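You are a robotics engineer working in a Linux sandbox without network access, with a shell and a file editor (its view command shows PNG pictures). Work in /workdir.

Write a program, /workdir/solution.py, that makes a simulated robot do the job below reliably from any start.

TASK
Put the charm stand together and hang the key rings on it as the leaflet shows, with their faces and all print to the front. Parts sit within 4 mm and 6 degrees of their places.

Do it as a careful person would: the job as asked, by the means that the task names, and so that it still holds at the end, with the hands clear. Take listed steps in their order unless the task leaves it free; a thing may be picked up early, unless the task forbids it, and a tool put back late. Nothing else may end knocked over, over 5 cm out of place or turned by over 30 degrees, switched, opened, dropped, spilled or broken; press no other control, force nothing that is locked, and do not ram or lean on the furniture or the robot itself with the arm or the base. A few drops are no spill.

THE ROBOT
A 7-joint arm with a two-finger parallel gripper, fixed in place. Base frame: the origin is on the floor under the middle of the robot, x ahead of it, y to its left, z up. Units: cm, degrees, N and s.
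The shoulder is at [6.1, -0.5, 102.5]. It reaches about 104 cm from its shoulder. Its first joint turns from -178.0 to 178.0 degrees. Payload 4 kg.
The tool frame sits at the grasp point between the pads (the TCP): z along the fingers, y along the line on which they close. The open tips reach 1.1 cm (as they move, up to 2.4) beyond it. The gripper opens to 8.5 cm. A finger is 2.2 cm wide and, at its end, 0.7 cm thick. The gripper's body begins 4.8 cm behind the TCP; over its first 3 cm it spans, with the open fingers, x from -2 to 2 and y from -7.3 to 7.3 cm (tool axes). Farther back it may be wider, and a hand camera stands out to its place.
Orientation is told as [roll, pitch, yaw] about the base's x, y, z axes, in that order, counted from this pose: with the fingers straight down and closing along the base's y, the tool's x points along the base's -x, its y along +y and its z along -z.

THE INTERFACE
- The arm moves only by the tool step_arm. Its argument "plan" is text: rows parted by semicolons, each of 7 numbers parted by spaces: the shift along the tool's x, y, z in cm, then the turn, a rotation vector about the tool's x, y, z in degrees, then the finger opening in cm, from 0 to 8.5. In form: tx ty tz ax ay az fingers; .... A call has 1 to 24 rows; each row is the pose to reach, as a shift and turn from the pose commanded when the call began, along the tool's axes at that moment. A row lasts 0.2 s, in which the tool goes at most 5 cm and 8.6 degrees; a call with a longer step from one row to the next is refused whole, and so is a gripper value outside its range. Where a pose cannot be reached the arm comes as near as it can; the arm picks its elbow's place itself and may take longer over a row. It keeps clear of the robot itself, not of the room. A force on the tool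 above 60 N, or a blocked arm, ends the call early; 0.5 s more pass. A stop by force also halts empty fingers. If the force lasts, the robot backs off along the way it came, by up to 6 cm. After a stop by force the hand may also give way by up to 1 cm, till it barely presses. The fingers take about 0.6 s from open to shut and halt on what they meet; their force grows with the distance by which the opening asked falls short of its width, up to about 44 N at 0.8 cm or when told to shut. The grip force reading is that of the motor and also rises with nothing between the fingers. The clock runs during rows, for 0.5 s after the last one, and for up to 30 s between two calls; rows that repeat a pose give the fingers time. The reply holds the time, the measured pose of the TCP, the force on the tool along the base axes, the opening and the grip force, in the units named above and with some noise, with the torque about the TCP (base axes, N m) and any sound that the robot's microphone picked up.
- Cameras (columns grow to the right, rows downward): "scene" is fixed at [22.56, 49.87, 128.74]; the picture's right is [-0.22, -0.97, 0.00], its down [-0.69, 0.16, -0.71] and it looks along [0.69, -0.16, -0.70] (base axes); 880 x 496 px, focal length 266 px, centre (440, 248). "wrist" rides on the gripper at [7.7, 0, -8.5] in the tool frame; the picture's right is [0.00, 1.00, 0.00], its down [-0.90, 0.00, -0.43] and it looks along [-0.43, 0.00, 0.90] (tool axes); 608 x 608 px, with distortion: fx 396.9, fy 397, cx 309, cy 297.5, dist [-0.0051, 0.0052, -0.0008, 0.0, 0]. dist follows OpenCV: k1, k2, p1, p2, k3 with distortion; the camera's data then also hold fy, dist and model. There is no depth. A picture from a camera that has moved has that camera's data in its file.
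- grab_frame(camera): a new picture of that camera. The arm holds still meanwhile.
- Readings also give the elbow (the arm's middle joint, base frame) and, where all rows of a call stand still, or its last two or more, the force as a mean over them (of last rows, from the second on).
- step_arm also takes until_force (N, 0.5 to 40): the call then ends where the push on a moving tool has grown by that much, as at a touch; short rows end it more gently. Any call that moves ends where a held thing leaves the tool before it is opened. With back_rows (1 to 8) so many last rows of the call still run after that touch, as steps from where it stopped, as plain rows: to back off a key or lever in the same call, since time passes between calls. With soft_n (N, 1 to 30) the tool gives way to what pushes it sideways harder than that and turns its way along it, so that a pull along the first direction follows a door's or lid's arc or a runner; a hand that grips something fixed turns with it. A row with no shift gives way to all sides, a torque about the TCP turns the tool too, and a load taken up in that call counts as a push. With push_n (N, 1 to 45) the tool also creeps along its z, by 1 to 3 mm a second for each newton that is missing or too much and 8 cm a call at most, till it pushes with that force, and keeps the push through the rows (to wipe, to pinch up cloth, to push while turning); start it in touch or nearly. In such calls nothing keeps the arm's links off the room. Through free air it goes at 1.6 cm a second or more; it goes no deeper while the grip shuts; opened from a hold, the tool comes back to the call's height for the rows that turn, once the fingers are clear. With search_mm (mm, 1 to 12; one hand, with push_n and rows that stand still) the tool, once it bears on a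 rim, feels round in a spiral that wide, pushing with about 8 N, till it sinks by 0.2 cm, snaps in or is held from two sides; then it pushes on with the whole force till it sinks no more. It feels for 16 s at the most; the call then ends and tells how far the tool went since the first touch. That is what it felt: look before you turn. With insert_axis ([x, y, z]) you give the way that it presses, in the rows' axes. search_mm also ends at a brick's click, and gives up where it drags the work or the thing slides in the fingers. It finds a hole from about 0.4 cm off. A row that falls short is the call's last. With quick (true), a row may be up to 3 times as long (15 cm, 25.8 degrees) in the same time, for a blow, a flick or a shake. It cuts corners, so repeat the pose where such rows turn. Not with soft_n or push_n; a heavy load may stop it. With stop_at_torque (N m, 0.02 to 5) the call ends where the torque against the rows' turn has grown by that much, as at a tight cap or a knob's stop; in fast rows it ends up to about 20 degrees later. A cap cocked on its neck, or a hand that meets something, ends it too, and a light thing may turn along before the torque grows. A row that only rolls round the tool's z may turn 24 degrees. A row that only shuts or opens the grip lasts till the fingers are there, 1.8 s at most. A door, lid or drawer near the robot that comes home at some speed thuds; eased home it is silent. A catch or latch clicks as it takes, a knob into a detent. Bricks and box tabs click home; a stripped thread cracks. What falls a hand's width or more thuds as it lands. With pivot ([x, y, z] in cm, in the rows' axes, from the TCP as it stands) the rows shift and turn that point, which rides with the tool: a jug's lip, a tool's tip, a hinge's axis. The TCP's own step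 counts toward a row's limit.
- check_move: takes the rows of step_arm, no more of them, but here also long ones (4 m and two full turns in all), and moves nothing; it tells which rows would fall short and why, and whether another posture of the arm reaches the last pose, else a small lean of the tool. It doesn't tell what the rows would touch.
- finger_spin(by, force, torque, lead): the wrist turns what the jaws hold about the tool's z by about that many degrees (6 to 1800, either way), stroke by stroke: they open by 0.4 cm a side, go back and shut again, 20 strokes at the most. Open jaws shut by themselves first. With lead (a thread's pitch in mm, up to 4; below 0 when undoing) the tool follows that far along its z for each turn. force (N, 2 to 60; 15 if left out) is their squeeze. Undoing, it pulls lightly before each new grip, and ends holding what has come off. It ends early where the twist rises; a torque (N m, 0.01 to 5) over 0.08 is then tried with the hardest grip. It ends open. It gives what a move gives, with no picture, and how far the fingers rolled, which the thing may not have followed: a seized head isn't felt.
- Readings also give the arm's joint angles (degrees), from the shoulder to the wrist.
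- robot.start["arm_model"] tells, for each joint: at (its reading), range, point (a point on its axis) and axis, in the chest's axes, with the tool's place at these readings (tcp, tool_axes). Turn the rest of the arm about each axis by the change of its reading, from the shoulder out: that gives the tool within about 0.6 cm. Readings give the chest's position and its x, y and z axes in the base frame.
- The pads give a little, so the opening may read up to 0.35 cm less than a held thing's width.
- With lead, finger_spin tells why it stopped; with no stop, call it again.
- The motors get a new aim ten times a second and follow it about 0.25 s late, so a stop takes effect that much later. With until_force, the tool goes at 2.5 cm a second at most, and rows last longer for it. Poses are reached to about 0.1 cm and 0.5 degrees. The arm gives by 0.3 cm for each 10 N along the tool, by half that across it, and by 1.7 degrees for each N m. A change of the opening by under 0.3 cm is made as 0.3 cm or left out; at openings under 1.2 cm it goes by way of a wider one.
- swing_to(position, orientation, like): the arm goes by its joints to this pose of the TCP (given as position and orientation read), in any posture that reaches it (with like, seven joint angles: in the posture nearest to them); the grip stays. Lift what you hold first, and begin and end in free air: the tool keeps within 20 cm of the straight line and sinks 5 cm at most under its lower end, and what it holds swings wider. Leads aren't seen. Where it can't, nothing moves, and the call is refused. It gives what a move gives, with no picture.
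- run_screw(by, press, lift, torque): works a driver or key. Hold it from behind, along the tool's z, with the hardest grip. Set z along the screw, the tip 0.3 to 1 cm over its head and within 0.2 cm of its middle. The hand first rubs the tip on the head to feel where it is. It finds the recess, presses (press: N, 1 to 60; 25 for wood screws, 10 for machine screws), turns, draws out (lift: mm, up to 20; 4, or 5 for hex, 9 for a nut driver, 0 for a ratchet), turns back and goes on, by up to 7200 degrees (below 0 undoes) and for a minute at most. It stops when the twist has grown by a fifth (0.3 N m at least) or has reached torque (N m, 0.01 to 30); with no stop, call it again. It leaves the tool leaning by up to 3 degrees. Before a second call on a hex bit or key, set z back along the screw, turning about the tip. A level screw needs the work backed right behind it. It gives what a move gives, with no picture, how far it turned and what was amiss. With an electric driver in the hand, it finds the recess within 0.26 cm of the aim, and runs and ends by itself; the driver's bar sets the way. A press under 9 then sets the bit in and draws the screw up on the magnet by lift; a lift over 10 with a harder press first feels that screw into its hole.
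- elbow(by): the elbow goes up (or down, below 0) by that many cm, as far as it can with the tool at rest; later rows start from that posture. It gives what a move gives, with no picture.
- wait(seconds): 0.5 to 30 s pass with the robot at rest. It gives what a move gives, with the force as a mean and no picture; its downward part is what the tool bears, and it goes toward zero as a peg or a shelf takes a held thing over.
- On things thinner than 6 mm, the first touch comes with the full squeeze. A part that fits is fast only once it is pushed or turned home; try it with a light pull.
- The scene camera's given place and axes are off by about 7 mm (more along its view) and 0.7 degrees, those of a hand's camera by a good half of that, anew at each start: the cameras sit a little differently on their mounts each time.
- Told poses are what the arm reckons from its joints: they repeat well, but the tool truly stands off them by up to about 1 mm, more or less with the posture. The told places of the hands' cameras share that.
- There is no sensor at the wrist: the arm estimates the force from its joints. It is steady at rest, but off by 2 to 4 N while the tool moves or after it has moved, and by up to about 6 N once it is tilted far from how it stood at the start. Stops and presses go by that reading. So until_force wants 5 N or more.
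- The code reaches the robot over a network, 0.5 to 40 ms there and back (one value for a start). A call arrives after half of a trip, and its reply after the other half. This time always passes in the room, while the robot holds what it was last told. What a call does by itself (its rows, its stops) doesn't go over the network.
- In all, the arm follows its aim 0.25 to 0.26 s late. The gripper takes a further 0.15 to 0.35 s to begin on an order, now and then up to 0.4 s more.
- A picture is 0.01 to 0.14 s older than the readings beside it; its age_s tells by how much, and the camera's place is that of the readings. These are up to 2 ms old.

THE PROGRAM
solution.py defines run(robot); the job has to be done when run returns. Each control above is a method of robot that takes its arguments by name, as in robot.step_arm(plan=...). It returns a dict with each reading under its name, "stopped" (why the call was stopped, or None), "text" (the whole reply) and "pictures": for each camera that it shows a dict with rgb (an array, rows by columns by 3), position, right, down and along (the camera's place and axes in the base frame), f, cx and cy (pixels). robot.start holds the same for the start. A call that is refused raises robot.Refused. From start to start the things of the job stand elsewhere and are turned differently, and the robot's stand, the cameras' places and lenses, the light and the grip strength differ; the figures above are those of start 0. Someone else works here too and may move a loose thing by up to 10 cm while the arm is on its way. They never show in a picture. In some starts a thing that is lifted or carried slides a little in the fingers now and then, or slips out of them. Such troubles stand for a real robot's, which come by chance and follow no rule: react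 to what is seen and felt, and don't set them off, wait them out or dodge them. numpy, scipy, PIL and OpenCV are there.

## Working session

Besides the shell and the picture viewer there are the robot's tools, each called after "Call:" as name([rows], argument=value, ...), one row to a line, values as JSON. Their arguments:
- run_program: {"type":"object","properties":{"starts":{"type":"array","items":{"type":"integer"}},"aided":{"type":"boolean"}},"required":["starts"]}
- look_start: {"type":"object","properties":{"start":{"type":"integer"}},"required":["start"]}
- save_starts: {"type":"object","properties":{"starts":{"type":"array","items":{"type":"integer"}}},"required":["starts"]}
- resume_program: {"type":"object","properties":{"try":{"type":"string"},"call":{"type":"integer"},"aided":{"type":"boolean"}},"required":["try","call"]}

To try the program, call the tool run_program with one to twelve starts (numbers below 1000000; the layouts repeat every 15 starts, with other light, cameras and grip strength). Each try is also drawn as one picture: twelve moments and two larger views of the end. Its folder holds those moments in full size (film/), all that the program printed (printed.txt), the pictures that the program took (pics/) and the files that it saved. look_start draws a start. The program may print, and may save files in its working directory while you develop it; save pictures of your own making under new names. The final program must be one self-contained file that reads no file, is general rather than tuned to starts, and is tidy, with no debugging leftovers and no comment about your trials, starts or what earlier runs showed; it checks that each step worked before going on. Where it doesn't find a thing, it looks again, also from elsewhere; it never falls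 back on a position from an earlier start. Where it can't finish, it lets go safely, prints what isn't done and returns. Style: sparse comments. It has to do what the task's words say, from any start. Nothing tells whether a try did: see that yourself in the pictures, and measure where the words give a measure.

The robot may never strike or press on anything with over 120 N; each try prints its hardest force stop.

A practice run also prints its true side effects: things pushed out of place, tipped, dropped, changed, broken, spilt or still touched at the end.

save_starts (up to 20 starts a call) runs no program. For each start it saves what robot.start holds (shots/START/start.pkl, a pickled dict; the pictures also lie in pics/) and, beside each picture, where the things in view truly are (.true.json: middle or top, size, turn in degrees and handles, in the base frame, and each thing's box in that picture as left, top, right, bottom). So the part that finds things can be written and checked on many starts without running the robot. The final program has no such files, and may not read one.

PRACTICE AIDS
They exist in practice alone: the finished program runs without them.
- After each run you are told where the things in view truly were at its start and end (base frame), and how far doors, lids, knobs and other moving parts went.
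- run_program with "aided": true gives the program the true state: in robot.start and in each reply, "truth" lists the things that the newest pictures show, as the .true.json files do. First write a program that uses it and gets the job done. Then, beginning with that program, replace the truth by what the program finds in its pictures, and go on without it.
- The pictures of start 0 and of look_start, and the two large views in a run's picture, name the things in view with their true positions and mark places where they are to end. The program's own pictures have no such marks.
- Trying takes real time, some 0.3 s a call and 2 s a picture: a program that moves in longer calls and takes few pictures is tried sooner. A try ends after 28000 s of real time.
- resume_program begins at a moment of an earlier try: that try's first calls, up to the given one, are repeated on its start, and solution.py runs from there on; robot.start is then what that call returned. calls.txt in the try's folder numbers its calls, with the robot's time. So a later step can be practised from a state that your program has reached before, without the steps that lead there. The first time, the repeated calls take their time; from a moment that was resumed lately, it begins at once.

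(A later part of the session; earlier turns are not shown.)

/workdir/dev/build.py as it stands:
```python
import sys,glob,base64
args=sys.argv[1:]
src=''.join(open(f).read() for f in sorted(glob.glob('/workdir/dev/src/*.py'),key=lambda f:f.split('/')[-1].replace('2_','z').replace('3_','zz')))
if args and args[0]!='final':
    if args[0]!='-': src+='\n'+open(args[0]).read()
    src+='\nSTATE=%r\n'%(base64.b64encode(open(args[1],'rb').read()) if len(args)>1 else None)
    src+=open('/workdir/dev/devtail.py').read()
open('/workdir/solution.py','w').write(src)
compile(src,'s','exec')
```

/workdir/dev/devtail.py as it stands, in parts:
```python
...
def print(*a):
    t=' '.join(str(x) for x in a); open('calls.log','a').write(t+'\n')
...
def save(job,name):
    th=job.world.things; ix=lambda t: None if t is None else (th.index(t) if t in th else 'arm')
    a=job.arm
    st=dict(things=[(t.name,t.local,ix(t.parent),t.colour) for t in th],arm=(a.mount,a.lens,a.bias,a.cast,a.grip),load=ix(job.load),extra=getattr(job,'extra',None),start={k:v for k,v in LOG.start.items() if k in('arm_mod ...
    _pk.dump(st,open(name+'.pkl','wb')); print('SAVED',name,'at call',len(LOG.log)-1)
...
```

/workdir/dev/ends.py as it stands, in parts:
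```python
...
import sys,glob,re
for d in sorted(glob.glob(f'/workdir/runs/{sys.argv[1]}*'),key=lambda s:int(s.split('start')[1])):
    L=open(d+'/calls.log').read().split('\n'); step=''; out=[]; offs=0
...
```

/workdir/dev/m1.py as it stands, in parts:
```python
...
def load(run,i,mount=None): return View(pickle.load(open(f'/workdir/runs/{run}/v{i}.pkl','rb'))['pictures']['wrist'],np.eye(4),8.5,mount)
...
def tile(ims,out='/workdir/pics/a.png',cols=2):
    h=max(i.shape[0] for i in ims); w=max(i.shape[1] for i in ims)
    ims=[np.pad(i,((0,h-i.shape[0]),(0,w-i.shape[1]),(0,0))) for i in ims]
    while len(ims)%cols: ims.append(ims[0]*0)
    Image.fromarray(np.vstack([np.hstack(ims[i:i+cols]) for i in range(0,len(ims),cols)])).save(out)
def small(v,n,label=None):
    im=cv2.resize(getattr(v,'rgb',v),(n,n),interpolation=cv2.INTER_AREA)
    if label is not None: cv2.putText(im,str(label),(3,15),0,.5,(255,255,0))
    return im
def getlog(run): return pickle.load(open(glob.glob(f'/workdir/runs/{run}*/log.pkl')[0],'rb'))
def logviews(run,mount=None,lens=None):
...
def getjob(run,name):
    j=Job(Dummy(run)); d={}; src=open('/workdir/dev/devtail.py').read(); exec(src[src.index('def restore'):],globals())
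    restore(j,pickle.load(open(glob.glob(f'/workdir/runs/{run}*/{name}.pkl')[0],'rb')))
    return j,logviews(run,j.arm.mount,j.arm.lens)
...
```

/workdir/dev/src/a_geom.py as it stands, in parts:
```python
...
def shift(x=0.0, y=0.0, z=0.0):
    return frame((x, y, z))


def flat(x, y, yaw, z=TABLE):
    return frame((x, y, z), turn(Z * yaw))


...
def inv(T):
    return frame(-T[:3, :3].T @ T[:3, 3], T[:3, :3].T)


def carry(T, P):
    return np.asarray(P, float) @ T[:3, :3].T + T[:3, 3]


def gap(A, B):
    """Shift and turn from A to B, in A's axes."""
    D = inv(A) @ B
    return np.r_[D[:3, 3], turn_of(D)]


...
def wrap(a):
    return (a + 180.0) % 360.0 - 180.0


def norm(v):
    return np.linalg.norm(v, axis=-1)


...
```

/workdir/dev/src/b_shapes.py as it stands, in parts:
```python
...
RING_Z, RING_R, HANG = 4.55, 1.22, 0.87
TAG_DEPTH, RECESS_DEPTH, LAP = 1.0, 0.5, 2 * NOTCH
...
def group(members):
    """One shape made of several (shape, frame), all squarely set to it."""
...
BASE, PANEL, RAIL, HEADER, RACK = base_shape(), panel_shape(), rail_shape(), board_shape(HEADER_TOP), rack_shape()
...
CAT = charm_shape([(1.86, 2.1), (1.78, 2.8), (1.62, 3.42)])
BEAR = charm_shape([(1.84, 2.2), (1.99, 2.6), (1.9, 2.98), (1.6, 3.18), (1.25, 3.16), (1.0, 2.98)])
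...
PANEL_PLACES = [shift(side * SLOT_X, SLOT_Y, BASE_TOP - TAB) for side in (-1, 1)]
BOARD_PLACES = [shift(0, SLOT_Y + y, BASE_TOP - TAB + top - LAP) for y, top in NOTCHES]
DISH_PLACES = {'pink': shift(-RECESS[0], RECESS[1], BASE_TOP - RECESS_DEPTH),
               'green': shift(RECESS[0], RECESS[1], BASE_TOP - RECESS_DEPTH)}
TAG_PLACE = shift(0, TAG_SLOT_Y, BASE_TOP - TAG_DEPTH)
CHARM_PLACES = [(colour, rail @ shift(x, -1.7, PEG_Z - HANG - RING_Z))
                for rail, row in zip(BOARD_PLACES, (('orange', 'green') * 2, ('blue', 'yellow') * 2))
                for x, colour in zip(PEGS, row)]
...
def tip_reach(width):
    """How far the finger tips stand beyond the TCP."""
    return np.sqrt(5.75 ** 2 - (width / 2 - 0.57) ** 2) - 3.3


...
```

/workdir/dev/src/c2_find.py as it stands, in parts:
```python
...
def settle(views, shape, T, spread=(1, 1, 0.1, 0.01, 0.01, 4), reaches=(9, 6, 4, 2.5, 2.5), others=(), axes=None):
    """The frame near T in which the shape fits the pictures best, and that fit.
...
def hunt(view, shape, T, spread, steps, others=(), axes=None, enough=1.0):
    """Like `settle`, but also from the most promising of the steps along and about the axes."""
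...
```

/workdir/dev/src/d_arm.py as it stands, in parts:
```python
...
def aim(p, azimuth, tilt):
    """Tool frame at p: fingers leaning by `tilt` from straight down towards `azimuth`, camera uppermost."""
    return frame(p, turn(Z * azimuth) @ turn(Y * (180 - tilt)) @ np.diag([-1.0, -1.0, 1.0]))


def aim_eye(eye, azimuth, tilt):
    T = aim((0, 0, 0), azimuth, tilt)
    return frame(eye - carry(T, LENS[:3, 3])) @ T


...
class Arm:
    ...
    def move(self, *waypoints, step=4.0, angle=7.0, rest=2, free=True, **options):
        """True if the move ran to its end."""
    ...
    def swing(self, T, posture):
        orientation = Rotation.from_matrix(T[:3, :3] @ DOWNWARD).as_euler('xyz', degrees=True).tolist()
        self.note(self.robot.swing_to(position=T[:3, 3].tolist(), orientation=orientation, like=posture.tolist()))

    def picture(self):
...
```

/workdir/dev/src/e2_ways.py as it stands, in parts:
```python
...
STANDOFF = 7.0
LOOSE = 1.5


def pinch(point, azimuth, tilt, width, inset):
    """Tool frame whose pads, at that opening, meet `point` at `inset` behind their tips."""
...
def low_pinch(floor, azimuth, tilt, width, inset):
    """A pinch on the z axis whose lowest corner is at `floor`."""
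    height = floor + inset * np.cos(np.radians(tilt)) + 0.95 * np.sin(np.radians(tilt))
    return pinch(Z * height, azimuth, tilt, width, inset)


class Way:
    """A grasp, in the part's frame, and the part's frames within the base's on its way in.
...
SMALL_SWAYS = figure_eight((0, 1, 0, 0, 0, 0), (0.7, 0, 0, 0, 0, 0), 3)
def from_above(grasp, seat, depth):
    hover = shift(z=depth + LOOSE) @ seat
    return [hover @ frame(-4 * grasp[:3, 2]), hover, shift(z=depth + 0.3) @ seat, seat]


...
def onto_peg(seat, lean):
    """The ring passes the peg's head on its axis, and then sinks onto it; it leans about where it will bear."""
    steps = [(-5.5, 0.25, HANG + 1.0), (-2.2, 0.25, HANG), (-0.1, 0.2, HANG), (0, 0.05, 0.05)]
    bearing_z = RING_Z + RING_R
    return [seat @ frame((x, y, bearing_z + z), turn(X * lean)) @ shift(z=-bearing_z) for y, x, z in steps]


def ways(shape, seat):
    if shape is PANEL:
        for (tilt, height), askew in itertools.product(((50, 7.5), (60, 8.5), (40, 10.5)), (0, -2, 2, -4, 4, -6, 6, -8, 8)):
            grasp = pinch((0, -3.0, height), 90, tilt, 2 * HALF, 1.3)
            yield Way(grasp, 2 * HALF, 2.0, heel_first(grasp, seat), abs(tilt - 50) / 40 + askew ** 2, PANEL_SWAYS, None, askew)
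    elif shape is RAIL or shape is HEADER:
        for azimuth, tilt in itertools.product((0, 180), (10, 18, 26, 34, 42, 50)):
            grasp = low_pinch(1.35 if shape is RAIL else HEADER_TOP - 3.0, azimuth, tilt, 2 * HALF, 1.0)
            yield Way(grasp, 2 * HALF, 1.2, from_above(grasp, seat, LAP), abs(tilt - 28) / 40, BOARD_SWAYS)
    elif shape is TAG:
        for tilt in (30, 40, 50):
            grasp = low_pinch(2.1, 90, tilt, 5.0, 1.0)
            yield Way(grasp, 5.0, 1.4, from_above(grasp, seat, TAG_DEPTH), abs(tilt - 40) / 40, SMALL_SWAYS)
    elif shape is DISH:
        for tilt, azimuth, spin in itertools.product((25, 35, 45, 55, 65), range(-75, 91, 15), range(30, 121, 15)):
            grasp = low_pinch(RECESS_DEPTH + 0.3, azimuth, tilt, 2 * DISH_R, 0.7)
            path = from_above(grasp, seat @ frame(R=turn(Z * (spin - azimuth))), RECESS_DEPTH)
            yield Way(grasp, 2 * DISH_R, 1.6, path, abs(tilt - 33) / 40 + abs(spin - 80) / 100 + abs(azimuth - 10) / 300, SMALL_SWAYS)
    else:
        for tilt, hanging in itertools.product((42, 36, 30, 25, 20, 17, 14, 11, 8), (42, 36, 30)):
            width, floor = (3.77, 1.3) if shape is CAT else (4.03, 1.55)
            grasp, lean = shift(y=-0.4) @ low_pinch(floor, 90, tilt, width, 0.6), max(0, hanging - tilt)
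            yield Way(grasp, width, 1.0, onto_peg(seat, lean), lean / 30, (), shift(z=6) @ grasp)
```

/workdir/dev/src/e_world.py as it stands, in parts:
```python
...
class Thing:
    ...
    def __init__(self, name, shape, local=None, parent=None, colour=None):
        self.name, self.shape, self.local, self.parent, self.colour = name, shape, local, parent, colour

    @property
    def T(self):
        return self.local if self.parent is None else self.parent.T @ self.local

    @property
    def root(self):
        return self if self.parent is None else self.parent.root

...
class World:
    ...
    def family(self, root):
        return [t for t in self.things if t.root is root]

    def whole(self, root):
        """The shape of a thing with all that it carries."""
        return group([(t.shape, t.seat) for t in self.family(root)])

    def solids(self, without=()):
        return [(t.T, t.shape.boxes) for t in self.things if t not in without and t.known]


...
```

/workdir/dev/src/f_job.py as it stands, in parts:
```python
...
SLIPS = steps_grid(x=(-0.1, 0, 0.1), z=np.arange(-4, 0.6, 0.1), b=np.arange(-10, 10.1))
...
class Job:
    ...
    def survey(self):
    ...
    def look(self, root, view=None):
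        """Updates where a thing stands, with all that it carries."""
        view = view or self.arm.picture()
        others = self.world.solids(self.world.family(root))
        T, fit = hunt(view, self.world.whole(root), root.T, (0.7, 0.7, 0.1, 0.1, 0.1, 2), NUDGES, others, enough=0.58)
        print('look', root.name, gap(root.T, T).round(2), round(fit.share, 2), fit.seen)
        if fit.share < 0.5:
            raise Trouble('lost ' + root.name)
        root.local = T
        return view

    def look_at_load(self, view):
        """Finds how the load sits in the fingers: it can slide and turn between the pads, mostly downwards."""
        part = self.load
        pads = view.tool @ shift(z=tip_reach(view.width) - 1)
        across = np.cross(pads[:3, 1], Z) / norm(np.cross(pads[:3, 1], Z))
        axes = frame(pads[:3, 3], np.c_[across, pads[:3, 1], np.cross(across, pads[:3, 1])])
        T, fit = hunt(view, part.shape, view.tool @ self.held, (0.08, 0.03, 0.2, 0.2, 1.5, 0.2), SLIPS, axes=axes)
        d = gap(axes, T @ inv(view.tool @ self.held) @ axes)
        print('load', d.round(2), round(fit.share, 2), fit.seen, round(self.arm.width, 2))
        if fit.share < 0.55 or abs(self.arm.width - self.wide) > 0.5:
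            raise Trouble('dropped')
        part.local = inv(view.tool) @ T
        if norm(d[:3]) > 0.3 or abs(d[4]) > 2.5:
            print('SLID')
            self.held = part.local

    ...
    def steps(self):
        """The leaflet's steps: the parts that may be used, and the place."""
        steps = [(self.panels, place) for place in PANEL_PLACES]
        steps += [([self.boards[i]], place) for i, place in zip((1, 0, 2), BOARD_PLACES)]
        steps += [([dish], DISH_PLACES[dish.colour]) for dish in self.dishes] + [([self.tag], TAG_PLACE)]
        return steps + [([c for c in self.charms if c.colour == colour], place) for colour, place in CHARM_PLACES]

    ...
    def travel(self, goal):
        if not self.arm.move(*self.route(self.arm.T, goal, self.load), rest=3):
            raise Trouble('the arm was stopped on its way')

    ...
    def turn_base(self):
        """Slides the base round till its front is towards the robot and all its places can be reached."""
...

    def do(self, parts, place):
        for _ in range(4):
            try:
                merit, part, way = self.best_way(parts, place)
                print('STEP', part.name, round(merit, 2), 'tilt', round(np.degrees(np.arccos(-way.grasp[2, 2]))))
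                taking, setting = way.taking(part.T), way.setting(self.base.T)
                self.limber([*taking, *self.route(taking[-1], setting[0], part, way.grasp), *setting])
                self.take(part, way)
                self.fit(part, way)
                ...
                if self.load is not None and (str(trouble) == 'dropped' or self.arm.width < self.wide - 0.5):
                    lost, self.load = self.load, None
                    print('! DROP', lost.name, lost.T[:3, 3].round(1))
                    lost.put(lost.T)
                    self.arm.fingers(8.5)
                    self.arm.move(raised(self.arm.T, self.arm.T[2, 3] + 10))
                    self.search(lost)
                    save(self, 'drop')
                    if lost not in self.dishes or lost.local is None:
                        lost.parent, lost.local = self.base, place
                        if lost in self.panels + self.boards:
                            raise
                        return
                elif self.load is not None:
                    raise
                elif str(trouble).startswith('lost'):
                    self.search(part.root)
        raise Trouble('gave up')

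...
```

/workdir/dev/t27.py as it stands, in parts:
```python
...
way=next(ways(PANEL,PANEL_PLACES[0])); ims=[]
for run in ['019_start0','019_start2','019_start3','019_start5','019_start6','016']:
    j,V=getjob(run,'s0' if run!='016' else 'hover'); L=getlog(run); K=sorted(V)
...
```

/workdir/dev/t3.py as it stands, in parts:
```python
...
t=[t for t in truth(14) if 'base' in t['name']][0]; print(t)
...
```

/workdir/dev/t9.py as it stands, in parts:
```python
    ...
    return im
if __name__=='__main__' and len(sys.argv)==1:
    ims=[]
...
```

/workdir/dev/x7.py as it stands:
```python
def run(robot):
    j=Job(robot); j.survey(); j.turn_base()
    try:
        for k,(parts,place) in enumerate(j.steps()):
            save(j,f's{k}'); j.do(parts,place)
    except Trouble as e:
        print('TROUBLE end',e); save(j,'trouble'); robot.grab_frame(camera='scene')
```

View /workdir/runs/020_start3/film.png

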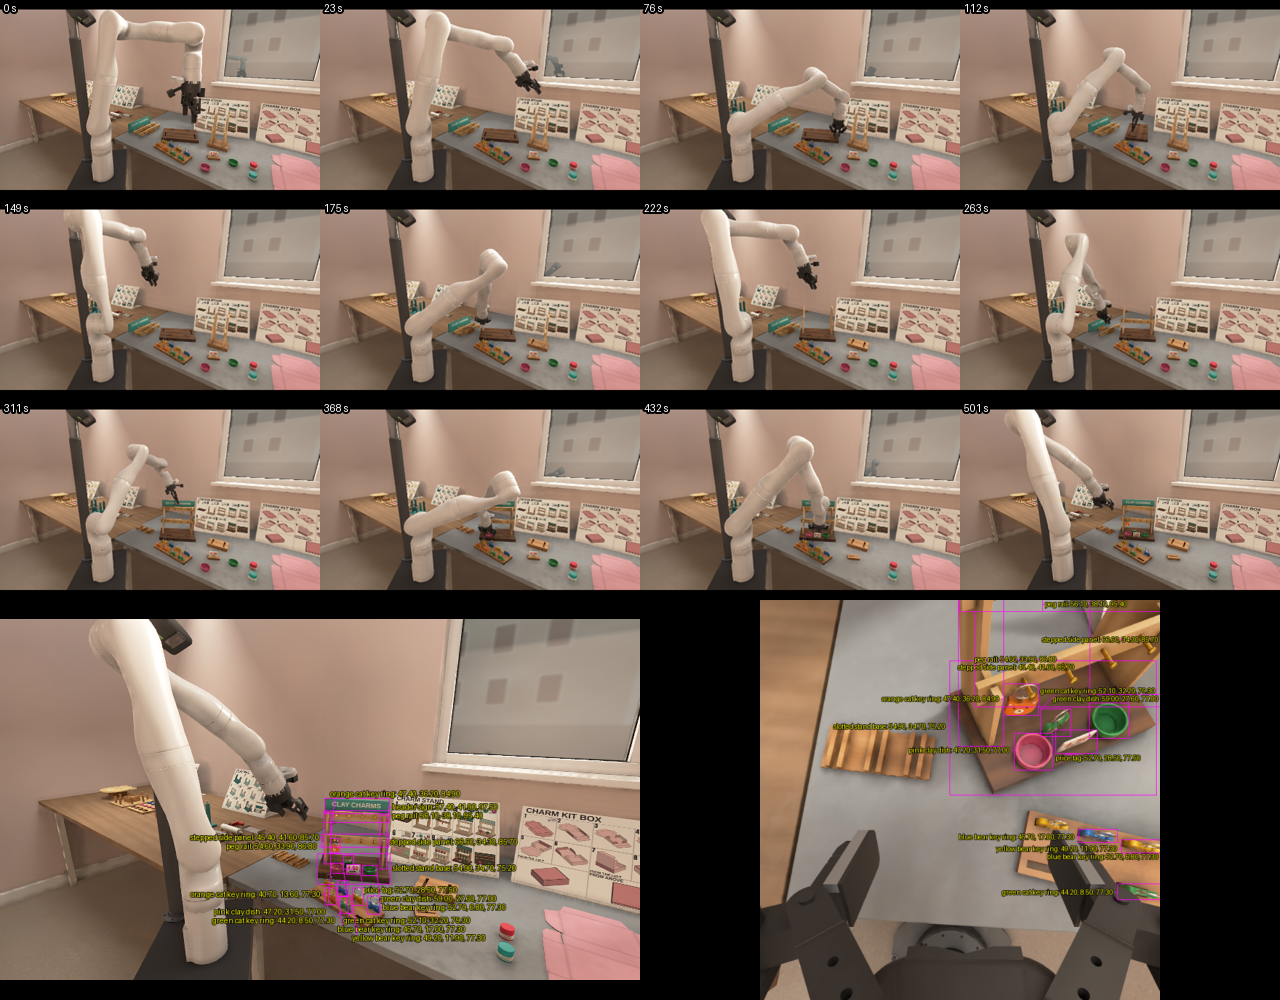

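```bash
cd /workdir && cat > dev/t30.py <<'E'
exec(open('/workdir/dev/m1.py').read())
j,V=getjob('020_start3','s9')
L=getlog('020_start3')
tile([small(V[i],420,i) for i in (213,215,217,222)],cols=4)
for i in range(212,223):
    r=L[i][2]
    if r.get('truth'):
        print(i,r.get('position'),[(t['name'][:9],t['centre'],t.get('tilt'),t.get('turn')) for t in r['truth'] if ('green cat' in t['name'] and t['centre'][2]>78) or 'base' in t['name'] or ('rail' in t['name'] and t['centre'][2]<90)])
E
python3 dev/t30.py
```

```text
212 [46.68, 2.68, 81.48] [('slotted s', [54.9, 33.6, 75.2], 0, None), ('peg rail', [54.6, 32.4, 86.4], 0, None), ('green cat', [47.8, 3.4, 80.8], 0, None)]
213 None [('slotted s', [54.9, 33.6, 75.2], 0, None), ('peg rail', [54.6, 32.4, 86.4], 0, None), ('green cat', [47.8, 3.4, 80.8], 0, None)]
214 [50.46, 26.03, 87.09] [('slotted s', [54.9, 33.6, 75.2], 0, None), ('peg rail', [54.6, 32.4, 86.4], 0, None), ('green cat', [50.9, 27.3, 86.4], 1, None)]
215 None [('slotted s', [54.9, 33.6, 75.2], 0, None), ('peg rail', [54.6, 32.4, 86.4], 0, None), ('green cat', [50.9, 27.3, 86.4], 1, None)]
216 [51.34, 29.24, 85.99] [('slotted s', [54.9, 33.6, 75.2], 0, None), ('peg rail', [54.6, 32.4, 86.4], 0, None), ('green cat', [51.7, 30.5, 85.3], 1, None)]
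217 None [('slotted s', [54.9, 33.6, 75.2], 0, None), ('peg rail', [54.6, 32.4, 86.4], 0, None), ('green cat', [51.7, 30.5, 85.3], 1, None)]
218 [51.79, 31.16, 88.88] [('slotted s', [54.9, 34.6, 75.2], 0, None), ('peg rail', [54.7, 33.9, 86.9], 5, None), ('green cat', [52.2, 32.5, 88.2], 1, None)]
219 [51.74, 31.23, 88.25] [('slotted s', [54.9, 34.7, 75.2], 0, None), ('peg rail', [54.6, 34.0, 86.8], 1, None), ('green cat', [52.2, 32.5, 87.5], 1, None)]
220 [51.76, 31.23, 88.23] [('slotted s', [54.9, 34.7, 75.2], 0, None), ('peg rail', [54.6, 33.9, 86.8], 3, None), ('green cat', [52.1, 32.2, 79.3], 0, None)]
221 [50.72, 27.5, 93.77] [('slotted s', [54.9, 34.7, 75.2], 0, None), ('peg rail', [54.6, 33.9, 86.8], 3, None), ('green cat', [52.1, 32.2, 79.3], 0, None)]
222 None [('slotted s', [54.9, 34.7, 75.2], 0, None), ('peg rail', [54.6, 33.9, 86.8], 3, None), ('green cat', [52.1, 32.2, 79.3], 0, None)]
```

View /workdir/pics/a.png

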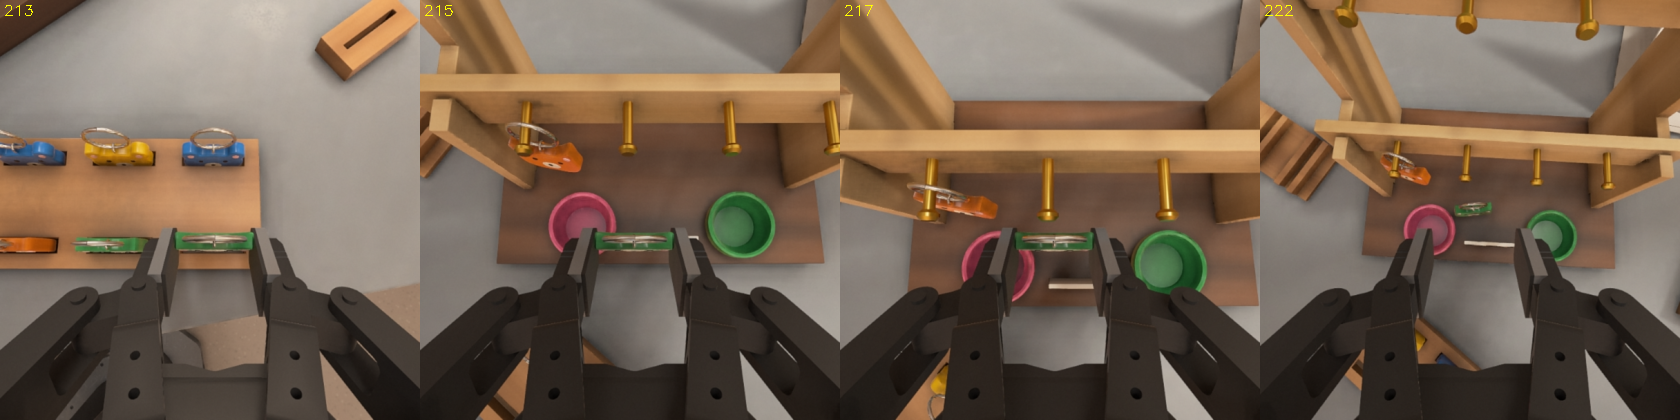

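```bash
cd /workdir
awk '/SAVED s7/{f=1} /SAVED s8/{f=0} f' runs/020_start6/calls.log | cut -c1-200 | head -60
cat > dev/t31.py <<'E'
exec(open('/workdir/dev/m1.py').read())
for run in ('019_start2','020_start2'):
    L=getlog(run); last={}
    for i,(n,k,r) in enumerate(L):
        for t in r.get('truth') or []:
            if 'dish' in t['name']:
                if t['name'] in last and norm(np.subtract(last[t['name']][0],t['centre']))>1 and t['centre'][2]<76: print(run,i,r.get('time'),r.get('position'),t['name'],last[t['name']],t['centre'])
                last[t['name']]=(t['centre'],i,r.get('time'))
E
python3 dev/t31.py; grep -n "SAVED s5" -A6 runs/019_start2/calls.log | cut -c1-150
```

```text
SAVED s7 at call 146
STEP price tag 1.5 tilt 40
  #147 step_ t=338 p=[70.24, 4.41, 83.88] w=6.39 F=[-1, 2, 0] q= 
look tag holder [ 0.02  0.04  0.03 -0.02 -0.01 -0.19] 0.98 194
  #149 step_ until_force=12 t=342 p=[71.88, 8.58, 78.53] w=6.39 F=[0, 2, 1] q= 
  #150 step_ t=343 p=[71.88, 8.57, 78.54] w=5.00 F=[0, 2, 1] q= 
held [ 0.04  0.05 -0.    0.34 -0.19  0.  ] 5.0
  #151 step_ until_force=25 t=346 p=[71.91, 8.57, 82.1] w=5.00 F=[0, 1, -1] q= 
load [-0.11 -0.   -1.09  0.    1.59  0.05] 0.99 97 5.0
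SLID
  #153 step_ t=348 p=[67.49, 23.74, 86.34] w=5.00 F=[0, 2, 1] q= 
look base [ 0.    0.03  0.01  0.12  0.02 -0.07] 0.79 893
load [-0.   -0.    0.01 -0.    0.04  0.04] 0.99 97 5.0
  #155 step_ t=350 p=[67.99, 26.33, 83.26] w=5.00 F=[-1, 2, 1] q= 
look base [0.03 0.02 0.01 0.07 0.02 0.01] 0.76 627
load [-0.   -0.    0.01 -0.   -0.15  0.03] 0.91 97 5.0
  #157 step_ until_force=8 t=352 p=[68.06, 26.28, 82.11] w=5.00 F=[-1, 2, 0] q= 
  #158 step_ until_force=7 t=355 p=[68.03, 26.37, 80.53] w=5.00 F=[-2, 3, 3] q= 
off free [-0.01  0.04 -0.26  0.08 -0.03  0.26]
  #159 step_ t=356 p=[68.01, 26.33, 80.37] w=5.88 F=[-2, 2, 1] q= 
  #160 step_ t=358 p=[67.19, 21.99, 85.82] w=5.88 F=[-1, 2, 0] q= 
look base [-0.03 -0.    0.01  0.04 -0.06 -0.  ] 0.67 994
placed [ 0.03  0.28  0.01 -0.65  0.72  4.21] 0.41 90
019_start2 114 288.9 [87.86, 6.62, 82.63] pink clay dish ([92.6, 8.0, 75.1], 113, None) [98.6, 12.4, 75.1]
169:SAVED s5 at call 113
170-STEP pink dish 1.34 tilt 35
171-  #114 step_ t=289 p=[87.86, 6.62, 82.63] w=6.80 F=[0, 1, 1] q=[-2, 62, -10, 55, 1, 28, 13] 
172-look pink dish [ 0.87  1.48  0.01 -0.    0.   -0.  ] 0.08 122
173-TROUBLE lost pink dish
174-SAVED trouble at call 115
```

```bash
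cd /workdir && cat > dev/t30.py <<'E'
exec(open('/workdir/dev/m1.py').read())
j,V=getjob('020_start6','s7')
L=getlog('020_start6')
tile([small(V[i],400,i) for i in (148,152,156,161)],cols=4)
for i in range(147,162):
    r=L[i][2]
    if r.get('truth'):
        print(i,r.get('position'),[(t['name'][:9],t['centre'],t.get('tilt')) for t in r['truth'] if 'tag' in t['name']])
print(r['truth'][0])
E
python3 dev/t30.py
```

```text
147 [70.24, 4.41, 83.88] [('price tag', [72.2, 9.2, 76.5], 0)]
148 None [('price tag', [72.2, 9.2, 76.5], 0)]
149 [71.88, 8.58, 78.53] [('price tag', [72.2, 9.2, 76.5], 0)]
150 [71.88, 8.57, 78.54] [('price tag', [72.2, 9.3, 76.5], 0)]
151 [71.91, 8.57, 82.1] [('price tag', [72.2, 9.2, 80.1], 0)]
152 None [('price tag', [72.2, 9.2, 80.1], 0)]
153 [67.49, 23.74, 86.34] [('price tag', [67.6, 24.4, 84.3], 1)]
154 None [('price tag', [67.6, 24.4, 84.3], 1)]
155 [67.99, 26.33, 83.26] [('price tag', [68.1, 27.0, 81.2], 1)]
156 None [('price tag', [68.1, 27.0, 81.2], 1)]
157 [68.06, 26.28, 82.11] [('price tag', [68.2, 27.0, 80.1], 1)]
158 [68.03, 26.37, 80.53] [('price tag', [68.2, 27.1, 78.5], 1)]
159 [68.01, 26.33, 80.37] [('price tag', [68.5, 28.9, 76.5], 90)]
160 [67.19, 21.99, 85.82] [('price tag', [68.5, 28.9, 76.5], 90)]
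161 None [('price tag', [68.5, 28.9, 76.5], 90)]
{'name': 'slotted stand base', 'centre': [69.4, 33.6, 75.2], 'size': [27.0, 17.0, 2.4], 'yaw': -11.0, 'tilt': 0, 'foot_top_z': [74.0, 76.4]}
```

View /workdir/pics/a.png

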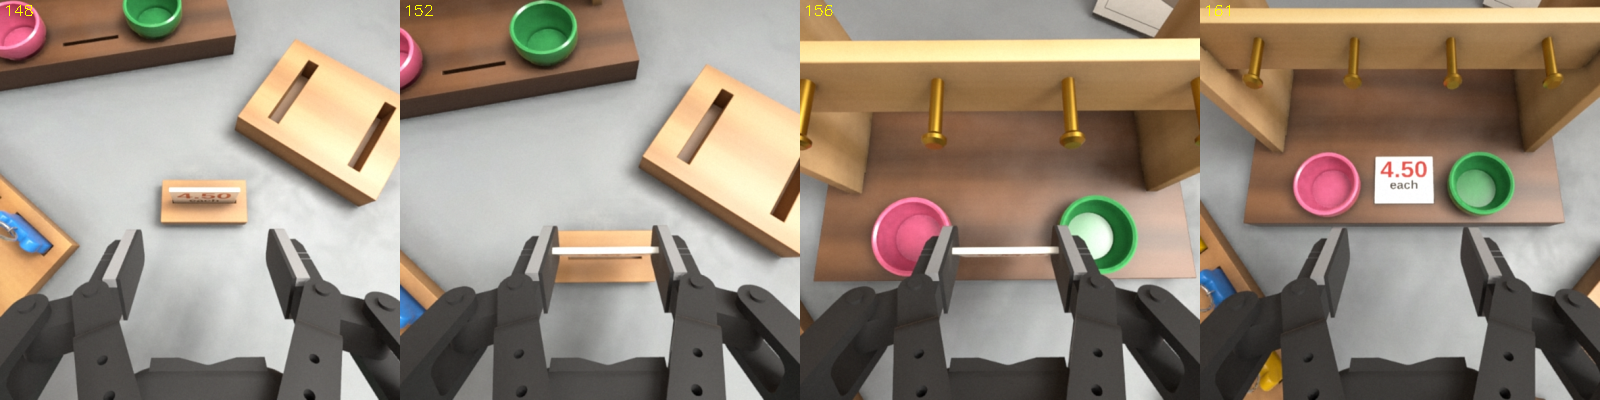

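```bash
cd /workdir
python3 - <<'E'
import re
p='dev/src/e2_ways.py'; s=open(p).read()
s=s.replace('''    steps = [(-5.5, 0.25, HANG + 1.0), (-2.2, 0.25, HANG), (-0.1, 0.2, HANG), (0, 0.05, 0.05)]''','''    steps = [(-5.5, 0.2, HANG + 1.0), (-2.4, 0.2, HANG), (-0.45, 0.15, HANG), (-0.45, 0.05, 0.05)]''')
s=s.replace('''        for tilt in (30, 40, 50):
            grasp = low_pinch(2.1, 90, tilt, 5.0, 1.0)
            yield Way(grasp, 5.0, 1.4, from_above(grasp, seat, TAG_DEPTH), abs(tilt - 40) / 40, SMALL_SWAYS)''','''        for tilt in (56, 50, 22, 40):
            grasp = low_pinch(2.1, 90, tilt, 5.0, 1.0)
            yield Way(grasp, 5.0, 1.4, from_above(grasp, seat, TAG_DEPTH), edge_on(tilt), SMALL_SWAYS)''')
s=s.replace('''        for tilt, hanging in itertools.product((42, 36, 30, 25, 20, 17, 14, 11, 8), (42, 36, 30)):
            width, floor = (3.77, 1.3) if shape is CAT else (4.03, 1.55)
            grasp, lean = shift(y=-0.4) @ low_pinch(floor, 90, tilt, width, 0.6), max(0, hanging - tilt)
            yield Way(grasp, width, 1.0, onto_peg(seat, lean), lean / 30, (), shift(z=6) @ grasp)''','''        for tilt, hanging in itertools.product((56, 50, 45, 28, 24, 20, 17, 14, 11, 8), (42, 36, 30)):
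            width, floor = (3.77, 1.3) if shape is CAT else (4.03, 1.4)
            grasp, lean = shift(y=-0.25) @ low_pinch(floor, 90, tilt, width, 0.6), max(0, hanging - tilt)
            yield Way(grasp, width, 1.0, onto_peg(seat, lean), lean / 30 + edge_on(tilt), (), shift(z=6) @ grasp)''')
s=s.replace('''def ways(shape, seat):''','''def edge_on(tilt):
    """A cost for grasps in which the camera sees little of a flat part's faces."""
    return max(0, 1 - abs(tilt - 37) / 19)


def ways(shape, seat):''')
s=s.replace('''LOOSE = 1.5
''','''LOOSE = 1.5
FORK = 1.3
RING_PUSH = aim((0, -0.09, RING_Z + 0.7), 90, 60) @ shift(x=-1.05, z=-tip_reach(FORK))
''')
open(p,'w').write(s)

p='dev/src/e_world.py'; s=open(p).read()
s=s.replace('''        """The shape of a thing with all that it carries."""
        return group([(t.shape, t.seat) for t in self.family(root)])''','''        """The shape of a thing with all that it carries and that can't swing."""
        return group([(t.shape, t.seat) for t in self.family(root) if not t.hung])''')
s=s.replace('''name, shape, local, parent, colour

    @property
    def T(self):''','''name, shape, local, parent, colour

    @property
    def hung(self):
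        return self.shape in (CAT, BEAR) and self.root.shape is BASE

    @property
    def T(self):''')
open(p,'w').write(s)

p='dev/src/f_job.py'; s=open(p).read()
s=s.replace('''        others = self.world.solids(self.world.family(root))
''','''        others = self.world.solids([t for t in self.world.family(root) if not t.hung])
''')
s=s.replace('''        T, fit = hunt(view, part.shape, view.tool @ self.held, (0.08, 0.03, 0.2, 0.2, 1.5, 0.2), SLIPS, axes=axes)
''','''        small = part not in self.panels + self.boards
        slips = SLIPS[SLIPS[:, 2] > -1.7] if small else SLIPS
        T, fit = hunt(view, part.shape, view.tool @ self.held, (0.08, 0.03, 0.2, 0.2, 1.5, 0.2), slips, (), axes,
                      0.8 if small else 1)
''')
s=s.replace('''    def do(self, parts, place):''','''    def straighten(self, charm):
        """Two finger tips astride the peg push the ring along it to its place, which also squares it."""
        arm = self.arm
        arm.grip = FORK
        self.travel(charm.T @ shift(y=-3.5) @ RING_PUSH)
        self.look(self.base)
        arm.move(charm.T @ shift(y=-1.3) @ RING_PUSH, step=1.0, until_force=8)
        arm.move(charm.T @ RING_PUSH, step=0.2, until_force=8)
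        arm.move(charm.T @ shift(y=-0.6) @ RING_PUSH, step=0.2, rest=0)
        arm.move(charm.T @ shift(y=-3.5) @ RING_PUSH, step=1.0)
        view = arm.picture()
        T, fit = settle([view], charm.shape, charm.T, (0.3, 0.3, 0.1, 2, 2, 5), others=self.world.solids([charm]))
        print('pushed', gap(charm.T, T).round(2), round(fit.share, 2), fit.seen)

    def do(self, parts, place):''')
s=s.replace('''                    if lost not in self.dishes or lost.local is None:
                        lost.parent, lost.local = self.base, place
''','''                    if lost not in self.dishes or lost.local is None:
                        lost.parent, lost.local, lost.gone = self.base, place, True
''')
open(p,'w').write(s)
open('dev/x7.py','w').write('''def run(robot):
    j=Job(robot); j.survey(); j.turn_base()
    try:
        for k,(parts,place) in enumerate(j.steps()):
            save(j,f's{k}'); j.do(parts,place)
            if k in (11,15):
                robot.grab_frame(camera='scene'); print('ROW')
                for c in sorted([c for c in j.charms if c.hung and (c.shape is CAT)==(k==11)],key=lambda c:c.local[0,3]): j.straighten(c)
        save(j,'end')
        for x in (-6,6):
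            j.arm.grip=8.5; j.travel(j.base.T@aim_eye(np.array([x,-21,26]),90,38)); j.arm.picture()
    except Trouble as e:
        print('TROUBLE end',e); save(j,'trouble')
    robot.grab_frame(camera='scene')
''')
E
python3 dev/build.py dev/x7.py
```

```text
(no output)
```

Call:
run_program(starts=[9,100], aided=true)

```text
start 9: the program ran to its end; ended at 597 s after 325 calls; force stops 0; side effects: none; picture: runs/021_start9/film.png
truly, at the start (base frame, cm): slotted stand base middle [56.2, 38.9, 75.2], turned -3.0 degrees; stepped side panel middle [75.0, 25.1, 85.4], turned -48.0 degrees; stepped side panel middle [80.1, 19.4, 85.4], turned -48.0 degrees; peg rail middle [33.8, 46.8, 76.1], turned 44.0 degrees; peg rail middle [29.6, 51.2, 76.1], turned 44.0 degrees; header sign middle [24.6, 56.5, 78.4], turned 44.0 degrees; price tag middle [61.6, 8.7, 76.5], turned -23.0 degrees; pink clay dish middle [70.5, -6.5, 75.1], turned 152.0 degrees; green clay dish middle [82.9, 8.2, 75.1], turned -160.0 degrees; orange cat key ring middle [26.8, 26.3, 77.3], turned -48.0 degrees; green cat key ring middle [39.2, 12.5, 77.3], turned -48.0 degrees; orange cat key ring middle [30.9, 21.7, 77.3], turned -48.0 degrees; green cat key ring middle [35.1, 17.1, 77.3], turned -48.0 degrees; blue bear key ring middle [35.4, 25.7, 77.3], turned -48.0 degrees; yellow bear key ring middle [39.5, 21.1, 77.3], turned -48.0 degrees; blue bear key ring middle [43.7, 16.5, 77.3], turned -48.0 degrees
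truly, at the end (base frame, cm): slotted stand base middle [56.3, 39.1, 75.2], turned -3.0 degrees; stepped side panel middle [45.2, 42.6, 85.4], turned -3.0 degrees; stepped side panel middle [67.6, 41.7, 85.4], turned -3.0 degrees; peg rail middle [56.4, 41.8, 95.1], turned -3.0 degrees; peg rail middle [56.2, 37.8, 86.3], turned -3.0 degrees; header sign middle [56.6, 45.8, 97.5], turned -3.0 degrees; price tag middle [56.0, 32.5, 77.5], turned -2.0 degrees; pink clay dish middle [49.8, 34.0, 77.0], turned -150.0 degrees; green clay dish middle [62.3, 33.4, 77.0], turned -104.0 degrees; orange cat key ring middle [48.6, 37.6, 84.4], turned -3.0 degrees; green cat key ring middle [53.7, 37.2, 84.4], turned -5.0 degrees; orange cat key ring middle [58.6, 37.0, 84.4], turned -3.0 degrees; green cat key ring middle [63.6, 36.8, 84.4], turned -4.0 degrees; blue bear key ring middle [58.8, 40.9, 93.2], turned -3.0 degrees; yellow bear key ring middle [63.8, 40.6, 93.2], turned -5.0 degrees; blue bear key ring middle [48.8, 41.3, 93.2], turned -5.0 degrees

start 100: the program ran to its end; ended at 672 s after 366 calls; force stops 0; side effects: none; picture: runs/021_start100/film.png
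truly, at the start (base frame, cm): slotted stand base middle [66.3, 41.8, 75.2], turned 166.0 degrees; stepped side panel middle [82.4, 21.9, 85.4], turned -77.0 degrees; stepped side panel middle [84.1, 14.5, 85.4], turned -77.0 degrees; peg rail middle [44.3, 49.8, 76.1], turned 43.0 degrees; peg rail middle [40.3, 54.2, 76.1], turned 43.0 degrees; header sign middle [35.3, 59.5, 78.4], turned 43.0 degrees; price tag middle [73.0, 7.7, 76.5], turned -62.0 degrees; pink clay dish middle [67.0, 0.7, 75.1], turned -153.0 degrees; green clay dish middle [76.8, -6.2, 75.1], turned 99.0 degrees; orange cat key ring middle [44.2, 24.4, 77.3], turned -47.0 degrees; green cat key ring middle [56.9, 10.8, 77.3], turned -47.0 degrees; orange cat key ring middle [48.4, 19.9, 77.3], turned -47.0 degrees; green cat key ring middle [52.7, 15.3, 77.3], turned -47.0 degrees; blue bear key ring middle [52.8, 24.0, 77.3], turned -47.0 degrees; yellow bear key ring middle [57.0, 19.4, 77.3], turned -47.0 degrees; blue bear key ring middle [61.3, 14.9, 77.3], turned -47.0 degrees
truly, at the end (base frame, cm): slotted stand base middle [61.8, 40.3, 75.2], turned -12.0 degrees; stepped side panel middle [51.5, 45.5, 85.4], turned -12.0 degrees; stepped side panel middle [73.4, 41.0, 85.4], turned -12.0 degrees; peg rail middle [62.4, 43.0, 95.1], turned -12.0 degrees; peg rail middle [61.5, 39.0, 86.3], turned -12.0 degrees; header sign middle [63.2, 46.8, 97.5], turned -12.0 degrees; price tag middle [60.4, 33.9, 77.5], turned -12.0 degrees; pink clay dish middle [54.5, 36.3, 77.0], turned -106.0 degrees; green clay dish middle [66.8, 33.7, 77.0], turned 149.0 degrees; orange cat key ring middle [63.7, 37.8, 84.4], turned -19.0 degrees; green cat key ring middle [68.6, 36.9, 84.4],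 turned -11.0 degrees; orange cat key ring middle [54.0, 39.9, 84.4], turned -11.0 degrees; green cat key ring middle [59.0, 39.0, 84.4], turned -14.0 degrees; blue bear key ring middle [54.8, 43.7, 93.2], turned -13.0 degrees; yellow bear key ring middle [59.7, 42.8, 93.2], turned -13.0 degrees; blue bear key ring middle [64.7, 41.6, 93.2], turned -15.0 degrees
```

```bash
cd /workdir && cat runs/021_start100/printed.txt | head -5; ls runs/021_start100 | tr '\n' ' '; cat > dev/score.py <<'E'
# true end offsets in the base's frame (aided runs): python3 dev/score.py 021 [-v]
exec(open('/workdir/dev/m1.py').read())
PL=[('panel',P@shift(z=10.95)) for P in PANEL_PLACES]+[('rail',P@shift(0,-1.35,1.6)) for P in BOARD_PLACES[:2]]+[('header',BOARD_PLACES[2]@shift(z=3.9))]
PL+=[(c+' clay',P@shift(z=1.1)) for c,P in DISH_PLACES.items()]+[('price tag',TAG_PLACE@shift(z=2.1))]+[(c+(' cat' if i<4 else ' bear'),P@shift(z=2.93)) for i,(c,P) in enumerate(CHARM_PLACES)]
def offsets(truth):
    b=[t for t in truth if 'base' in t['name']][0]; out=[]
    yaw=b['yaw']; ps=[t['centre'] for t in truth if 'panel' in t['name']]
    if len(ps)==2:
        d=np.subtract(*ps); y2=np.degrees(np.arctan2(d[1],d[0])); y2=yaw+(y2-yaw+90)%180-90
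        if abs(y2-yaw)<1: yaw=(yaw+y2)/2
    B=flat(*b['centre'][:2],yaw)
    for n,P in PL:
        c=[t for t in truth if n in t['name']]
        if not c: out.append((n,None)); continue
        t=min(c,key=lambda t:norm(carry(inv(B),t['centre'])-P[:3,3]))
        out.append((n,np.r_[carry(inv(B),t['centre'])-P[:3,3],0 if 'clay' in n else wrap(t['yaw']-yaw),t['tilt']]))
    return out
if __name__=='__main__':
  for d in sorted(glob.glob(f'/workdir/runs/{sys.argv[1]}*'),key=lambda s:int(s.split('start')[1])):
    L=pickle.load(open(d+'/log.pkl','rb')); print(d.split('/')[-1])
    sc=[i for i,(n,k,r) in enumerate(L) if n=='grab_frame' and k['camera']=='scene']
    for i in (sc if '-a' in sys.argv else sc[-1:]):
        print('  ',i,'; '.join('%s %s'%(n,'?' if e is None else ' '.join('%.2g'%v for v in e.round(2))) for k,(n,e) in enumerate(offsets(L[i][2]['truth'])) if (e is None or ('-v' in sys.argv and k>7) or norm(e[:3])>.3 or abs(e[3:]).max()>3.5) and (e is None or norm(e[:3])<4 or i==sc[-1])))
E
python3 dev/score.py 021 -v -a; python3 dev/ends.py 021; grep -h "pushed\|STEP.*key" runs/021_start100/calls.log
```

```text
calls.log calls.txt end.pkl film film.png log.pkl pics printed.txt s0.pkl s1.pkl s10.pkl s11.pkl s12.pkl s13.pkl s14.pkl s15.pkl s2.pkl s3.pkl s4.pkl s5.pkl s6.pkl s7.pkl s8.pkl s9.pkl solution.py 021_start9
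   201 orange cat 0.09 -0.36 -0.05 -0.22 2; green cat 0 -0.52 -0.05 -5.2 2; orange cat -0.08 -0.69 -0.05 -4.2 2; green cat -0.08 -0.54 -0.05 1.8 1
   292 orange cat -0.12 -0.15 -0.05 -0.35 2; green cat -0.01 -0.32 -0.05 -2.4 2; orange cat -0.11 -0.29 -0.05 -0.35 2; green cat -0.1 -0.26 -0.05 -1.4 2; blue bear -0.09 -0.45 -0.05 -3.4 2; blue bear 0.02 -0.48 -0.05 -6.3 2; yellow bear -0.08 -0.45 -0.05 0.65 2
   325 orange cat -0.12 -0.15 -0.05 -0.35 2; green cat -0.01 -0.32 -0.05 -2.4 1; orange cat -0.11 -0.29 -0.05 -0.35 2; green cat -0.1 -0.26 -0.05 -1.4 2; blue bear -0.09 -0.45 -0.05 -2.4 2; yellow bear 9.9 -0.45 -0.05 -2.4 1; blue bear -0.09 -0.39 -0.05 -0.35 2; yellow bear -0.08 -0.45 -0.05 -2.4 1
021_start100
   244 orange cat -0.05 -0.29 -0.05 0.81 2; green cat 0.03 -0.15 -0.05 -2.2 2; orange cat -0.13 -0.36 -0.05 -10 2; green cat -0.15 -0.24 -0.05 0.81 2
   333 orange cat -0.05 -0.29 -0.05 0.81 2; green cat 0.03 -0.15 -0.05 -2.2 2; orange cat -0.13 -0.36 -0.05 -7.2 2; green cat -0.15 -0.24 -0.05 0.81 2; blue bear -0.05 -0.4 -0.05 -1.2 2; yellow bear -0.07 -0.28 -0.05 -1.2 2; blue bear 0.07 -0.43 -0.05 -3.2 2
   366 orange cat -0.05 -0.29 -0.05 0.81 2; green cat 0.03 -0.15 -0.05 -2.2 2; orange cat -0.13 -0.36 -0.05 -7.2 2; green cat -0.15 -0.24 -0.05 0.81 2; blue bear -0.05 -0.4 -0.05 -1.2 2; yellow bear -0.07 -0.28 -0.05 -1.2 2; blue bear 0.07 -0.43 -0.05 -3.2 2; yellow bear -10 -0.28 -0.05 -1.2 2
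== 021_start9 16 steps
   orange8: placed [-0.08 -0.03 0.01 -0.38 -0.7 -0.63] 0.32 197
   green9: placed [-0.07 -0.08 0.02 0.15 -0.09 -0.11] 0.44 186
   orange10: placed [-0.05 0.07 -0.02 2.59 -0.24 -0.26] 0.3 223
   green11: placed [ 0.13 -0.21 0.08 -0.31 0.79 1.87] 0.23 231
   yellow13: placed [ 0.02 -0.05 0. 1.25 -0.12 -1.52] 0.37 221
   blue14: placed [ 0.08 -0.04 0. 1.08 0.88 7.39] 0.58 189
   yellow15: placed [-0.01 0.07 -0.01 1.37 -0.55 -4.59] 0.48 177
== 021_start100 16 steps
   pink5: load [-0.05 -0. 0.4 0. -2.05 0. ] 0.81 104 5.2 SLID
   price7: load [-0.01 -0. -0.63 -0.02 3.74 -0.06] 0.95 97 5.01 SLID
   price7: load [-0.16 0.01 0.53 0.02 -3.46 -0.05] 0.93 92 5.01 SLID
   orange10: placed [-0.06 -0.09 0.01 -0.79 -0.15 2.99] 0.54 225
STEP orange key ring 0.59 tilt 45
STEP green key ring 1.5 tilt 56
STEP orange key ring 0.26 tilt 28
STEP green key ring 1.5 tilt 56
pushed [-0.29  0.12  0.09  1.38  1.8   0.5 ] 0.92 287
pushed [ 0.12  0.23  0.01  1.25 -2.42 -2.35] 0.87 291
pushed [-0.2  -0.35  0.16 -1.87  2.06  0.19] 0.57 287
pushed [-0.19  0.15 -0.03  1.    1.52  0.66] 0.87 287
STEP blue key ring 1.5 tilt 56
STEP yellow key ring 1.5 tilt 56
STEP blue key ring 1.5 tilt 56
STEP yellow key ring 1.08 tilt 50
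pushed [-0.29  0.1  -0.04  1.75  2.24 -1.06] 0.87 283
pushed [-0.25  0.18 -0.02  1.76  2.16 -0.68] 0.87 283
pushed [ 0.09  0.05 -0.01  1.89 -1.09 -2.53] 0.9 285
pushed [-0.26  0.11 -0.01  1.68  3.    0.22] 0.85 288
```

```bash
cd /workdir && cat > dev/t30.py <<'E'
exec(open('/workdir/dev/m1.py').read())
for run in ('021_start100','021_start9'):
    j,V=getjob(run,'s9')
    L=getlog(run)
    tr=L[0][2]['truth']
    for c in j.charms:
        if c.hung: continue
        t=min(tr,key=lambda t:norm(t['centre']-carry(c.T,Z*2.9)))
        print(c.name,carry(inv(c.T),t['centre']).round(2),t['size'])
    print([ (t['name'],t['size']) for t in tr if 'key' not in t['name']])
j,V=getjob('021_start100','end'); ks=sorted(V)
print(ks[-22:])
tile([small(V[i],500,i) for i in (ks[-4],ks[-3],ks[-2])],cols=3)
E
python3 dev/t30.py
```

```text
orange key ring [0.12 0.04 2.98] [3.9, 0.8, 5.8]
green key ring [ 0.17 -0.04  2.98] [3.9, 0.8, 5.8]
green key ring [ 0.13 -0.08  2.98] [3.9, 0.8, 5.8]
yellow key ring [ 0.12 -5.96  2.98] [3.9, 0.8, 5.8]
blue key ring [0.12 0.01 2.97] [4.0, 0.8, 5.8]
yellow key ring [ 0.15 -0.1   2.97] [4.0, 0.8, 5.8]
blue key ring [ 0.17 -0.06  2.97] [4.0, 0.8, 5.8]
[('slotted stand base', [27.0, 17.0, 2.4]), ('stepped side panel', [0.9, 10.4, 21.9]), ('stepped side panel', [0.9, 10.4, 21.9]), ('peg rail', [26.0, 3.6, 3.2]), ('peg rail', [26.0, 3.6, 3.2]), ('header sign', [26.0, 0.9, 7.8]), ('price tag', [5.0, 0.3, 4.2]), ('pink clay dish', [5.2, 5.1, 2.2]), ('green clay dish', [5.2, 5.1, 2.2])]
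orange key ring [ 0.05 -0.09  2.94] [3.9, 0.8, 5.8]
green key ring [ 0.07 -0.04  2.94] [3.9, 0.8, 5.8]
green key ring [ 0.04 -0.05  2.93] [3.9, 0.8, 5.8]
yellow key ring [ 0.08 -6.08  2.94] [3.9, 0.8, 5.8]
blue key ring [ 0.07 -0.07  2.93] [4.0, 0.8, 5.8]
yellow key ring [ 0.03 -0.09  2.93] [4.0, 0.8, 5.8]
blue key ring [ 0.06 -0.03  2.92] [4.0, 0.8, 5.8]
[('slotted stand base', [27.0, 17.0, 2.4]), ('stepped side panel', [0.9, 10.4, 21.9]), ('stepped side panel', [0.9, 10.4, 21.9]), ('peg rail', [26.0, 3.6, 3.2]), ('peg rail', [26.0, 3.6, 3.2]), ('header sign', [26.0, 0.9, 7.8]), ('price tag', [5.0, 0.3, 4.2]), ('pink clay dish', [5.2, 5.1, 2.2]), ('green clay dish', [5.2, 5.1, 2.2])]
[297, 302, 304, 308, 310, 312, 317, 319, 323, 325, 327, 332, 335, 340, 342, 347, 349, 354, 356, 361, 363, 365]
```

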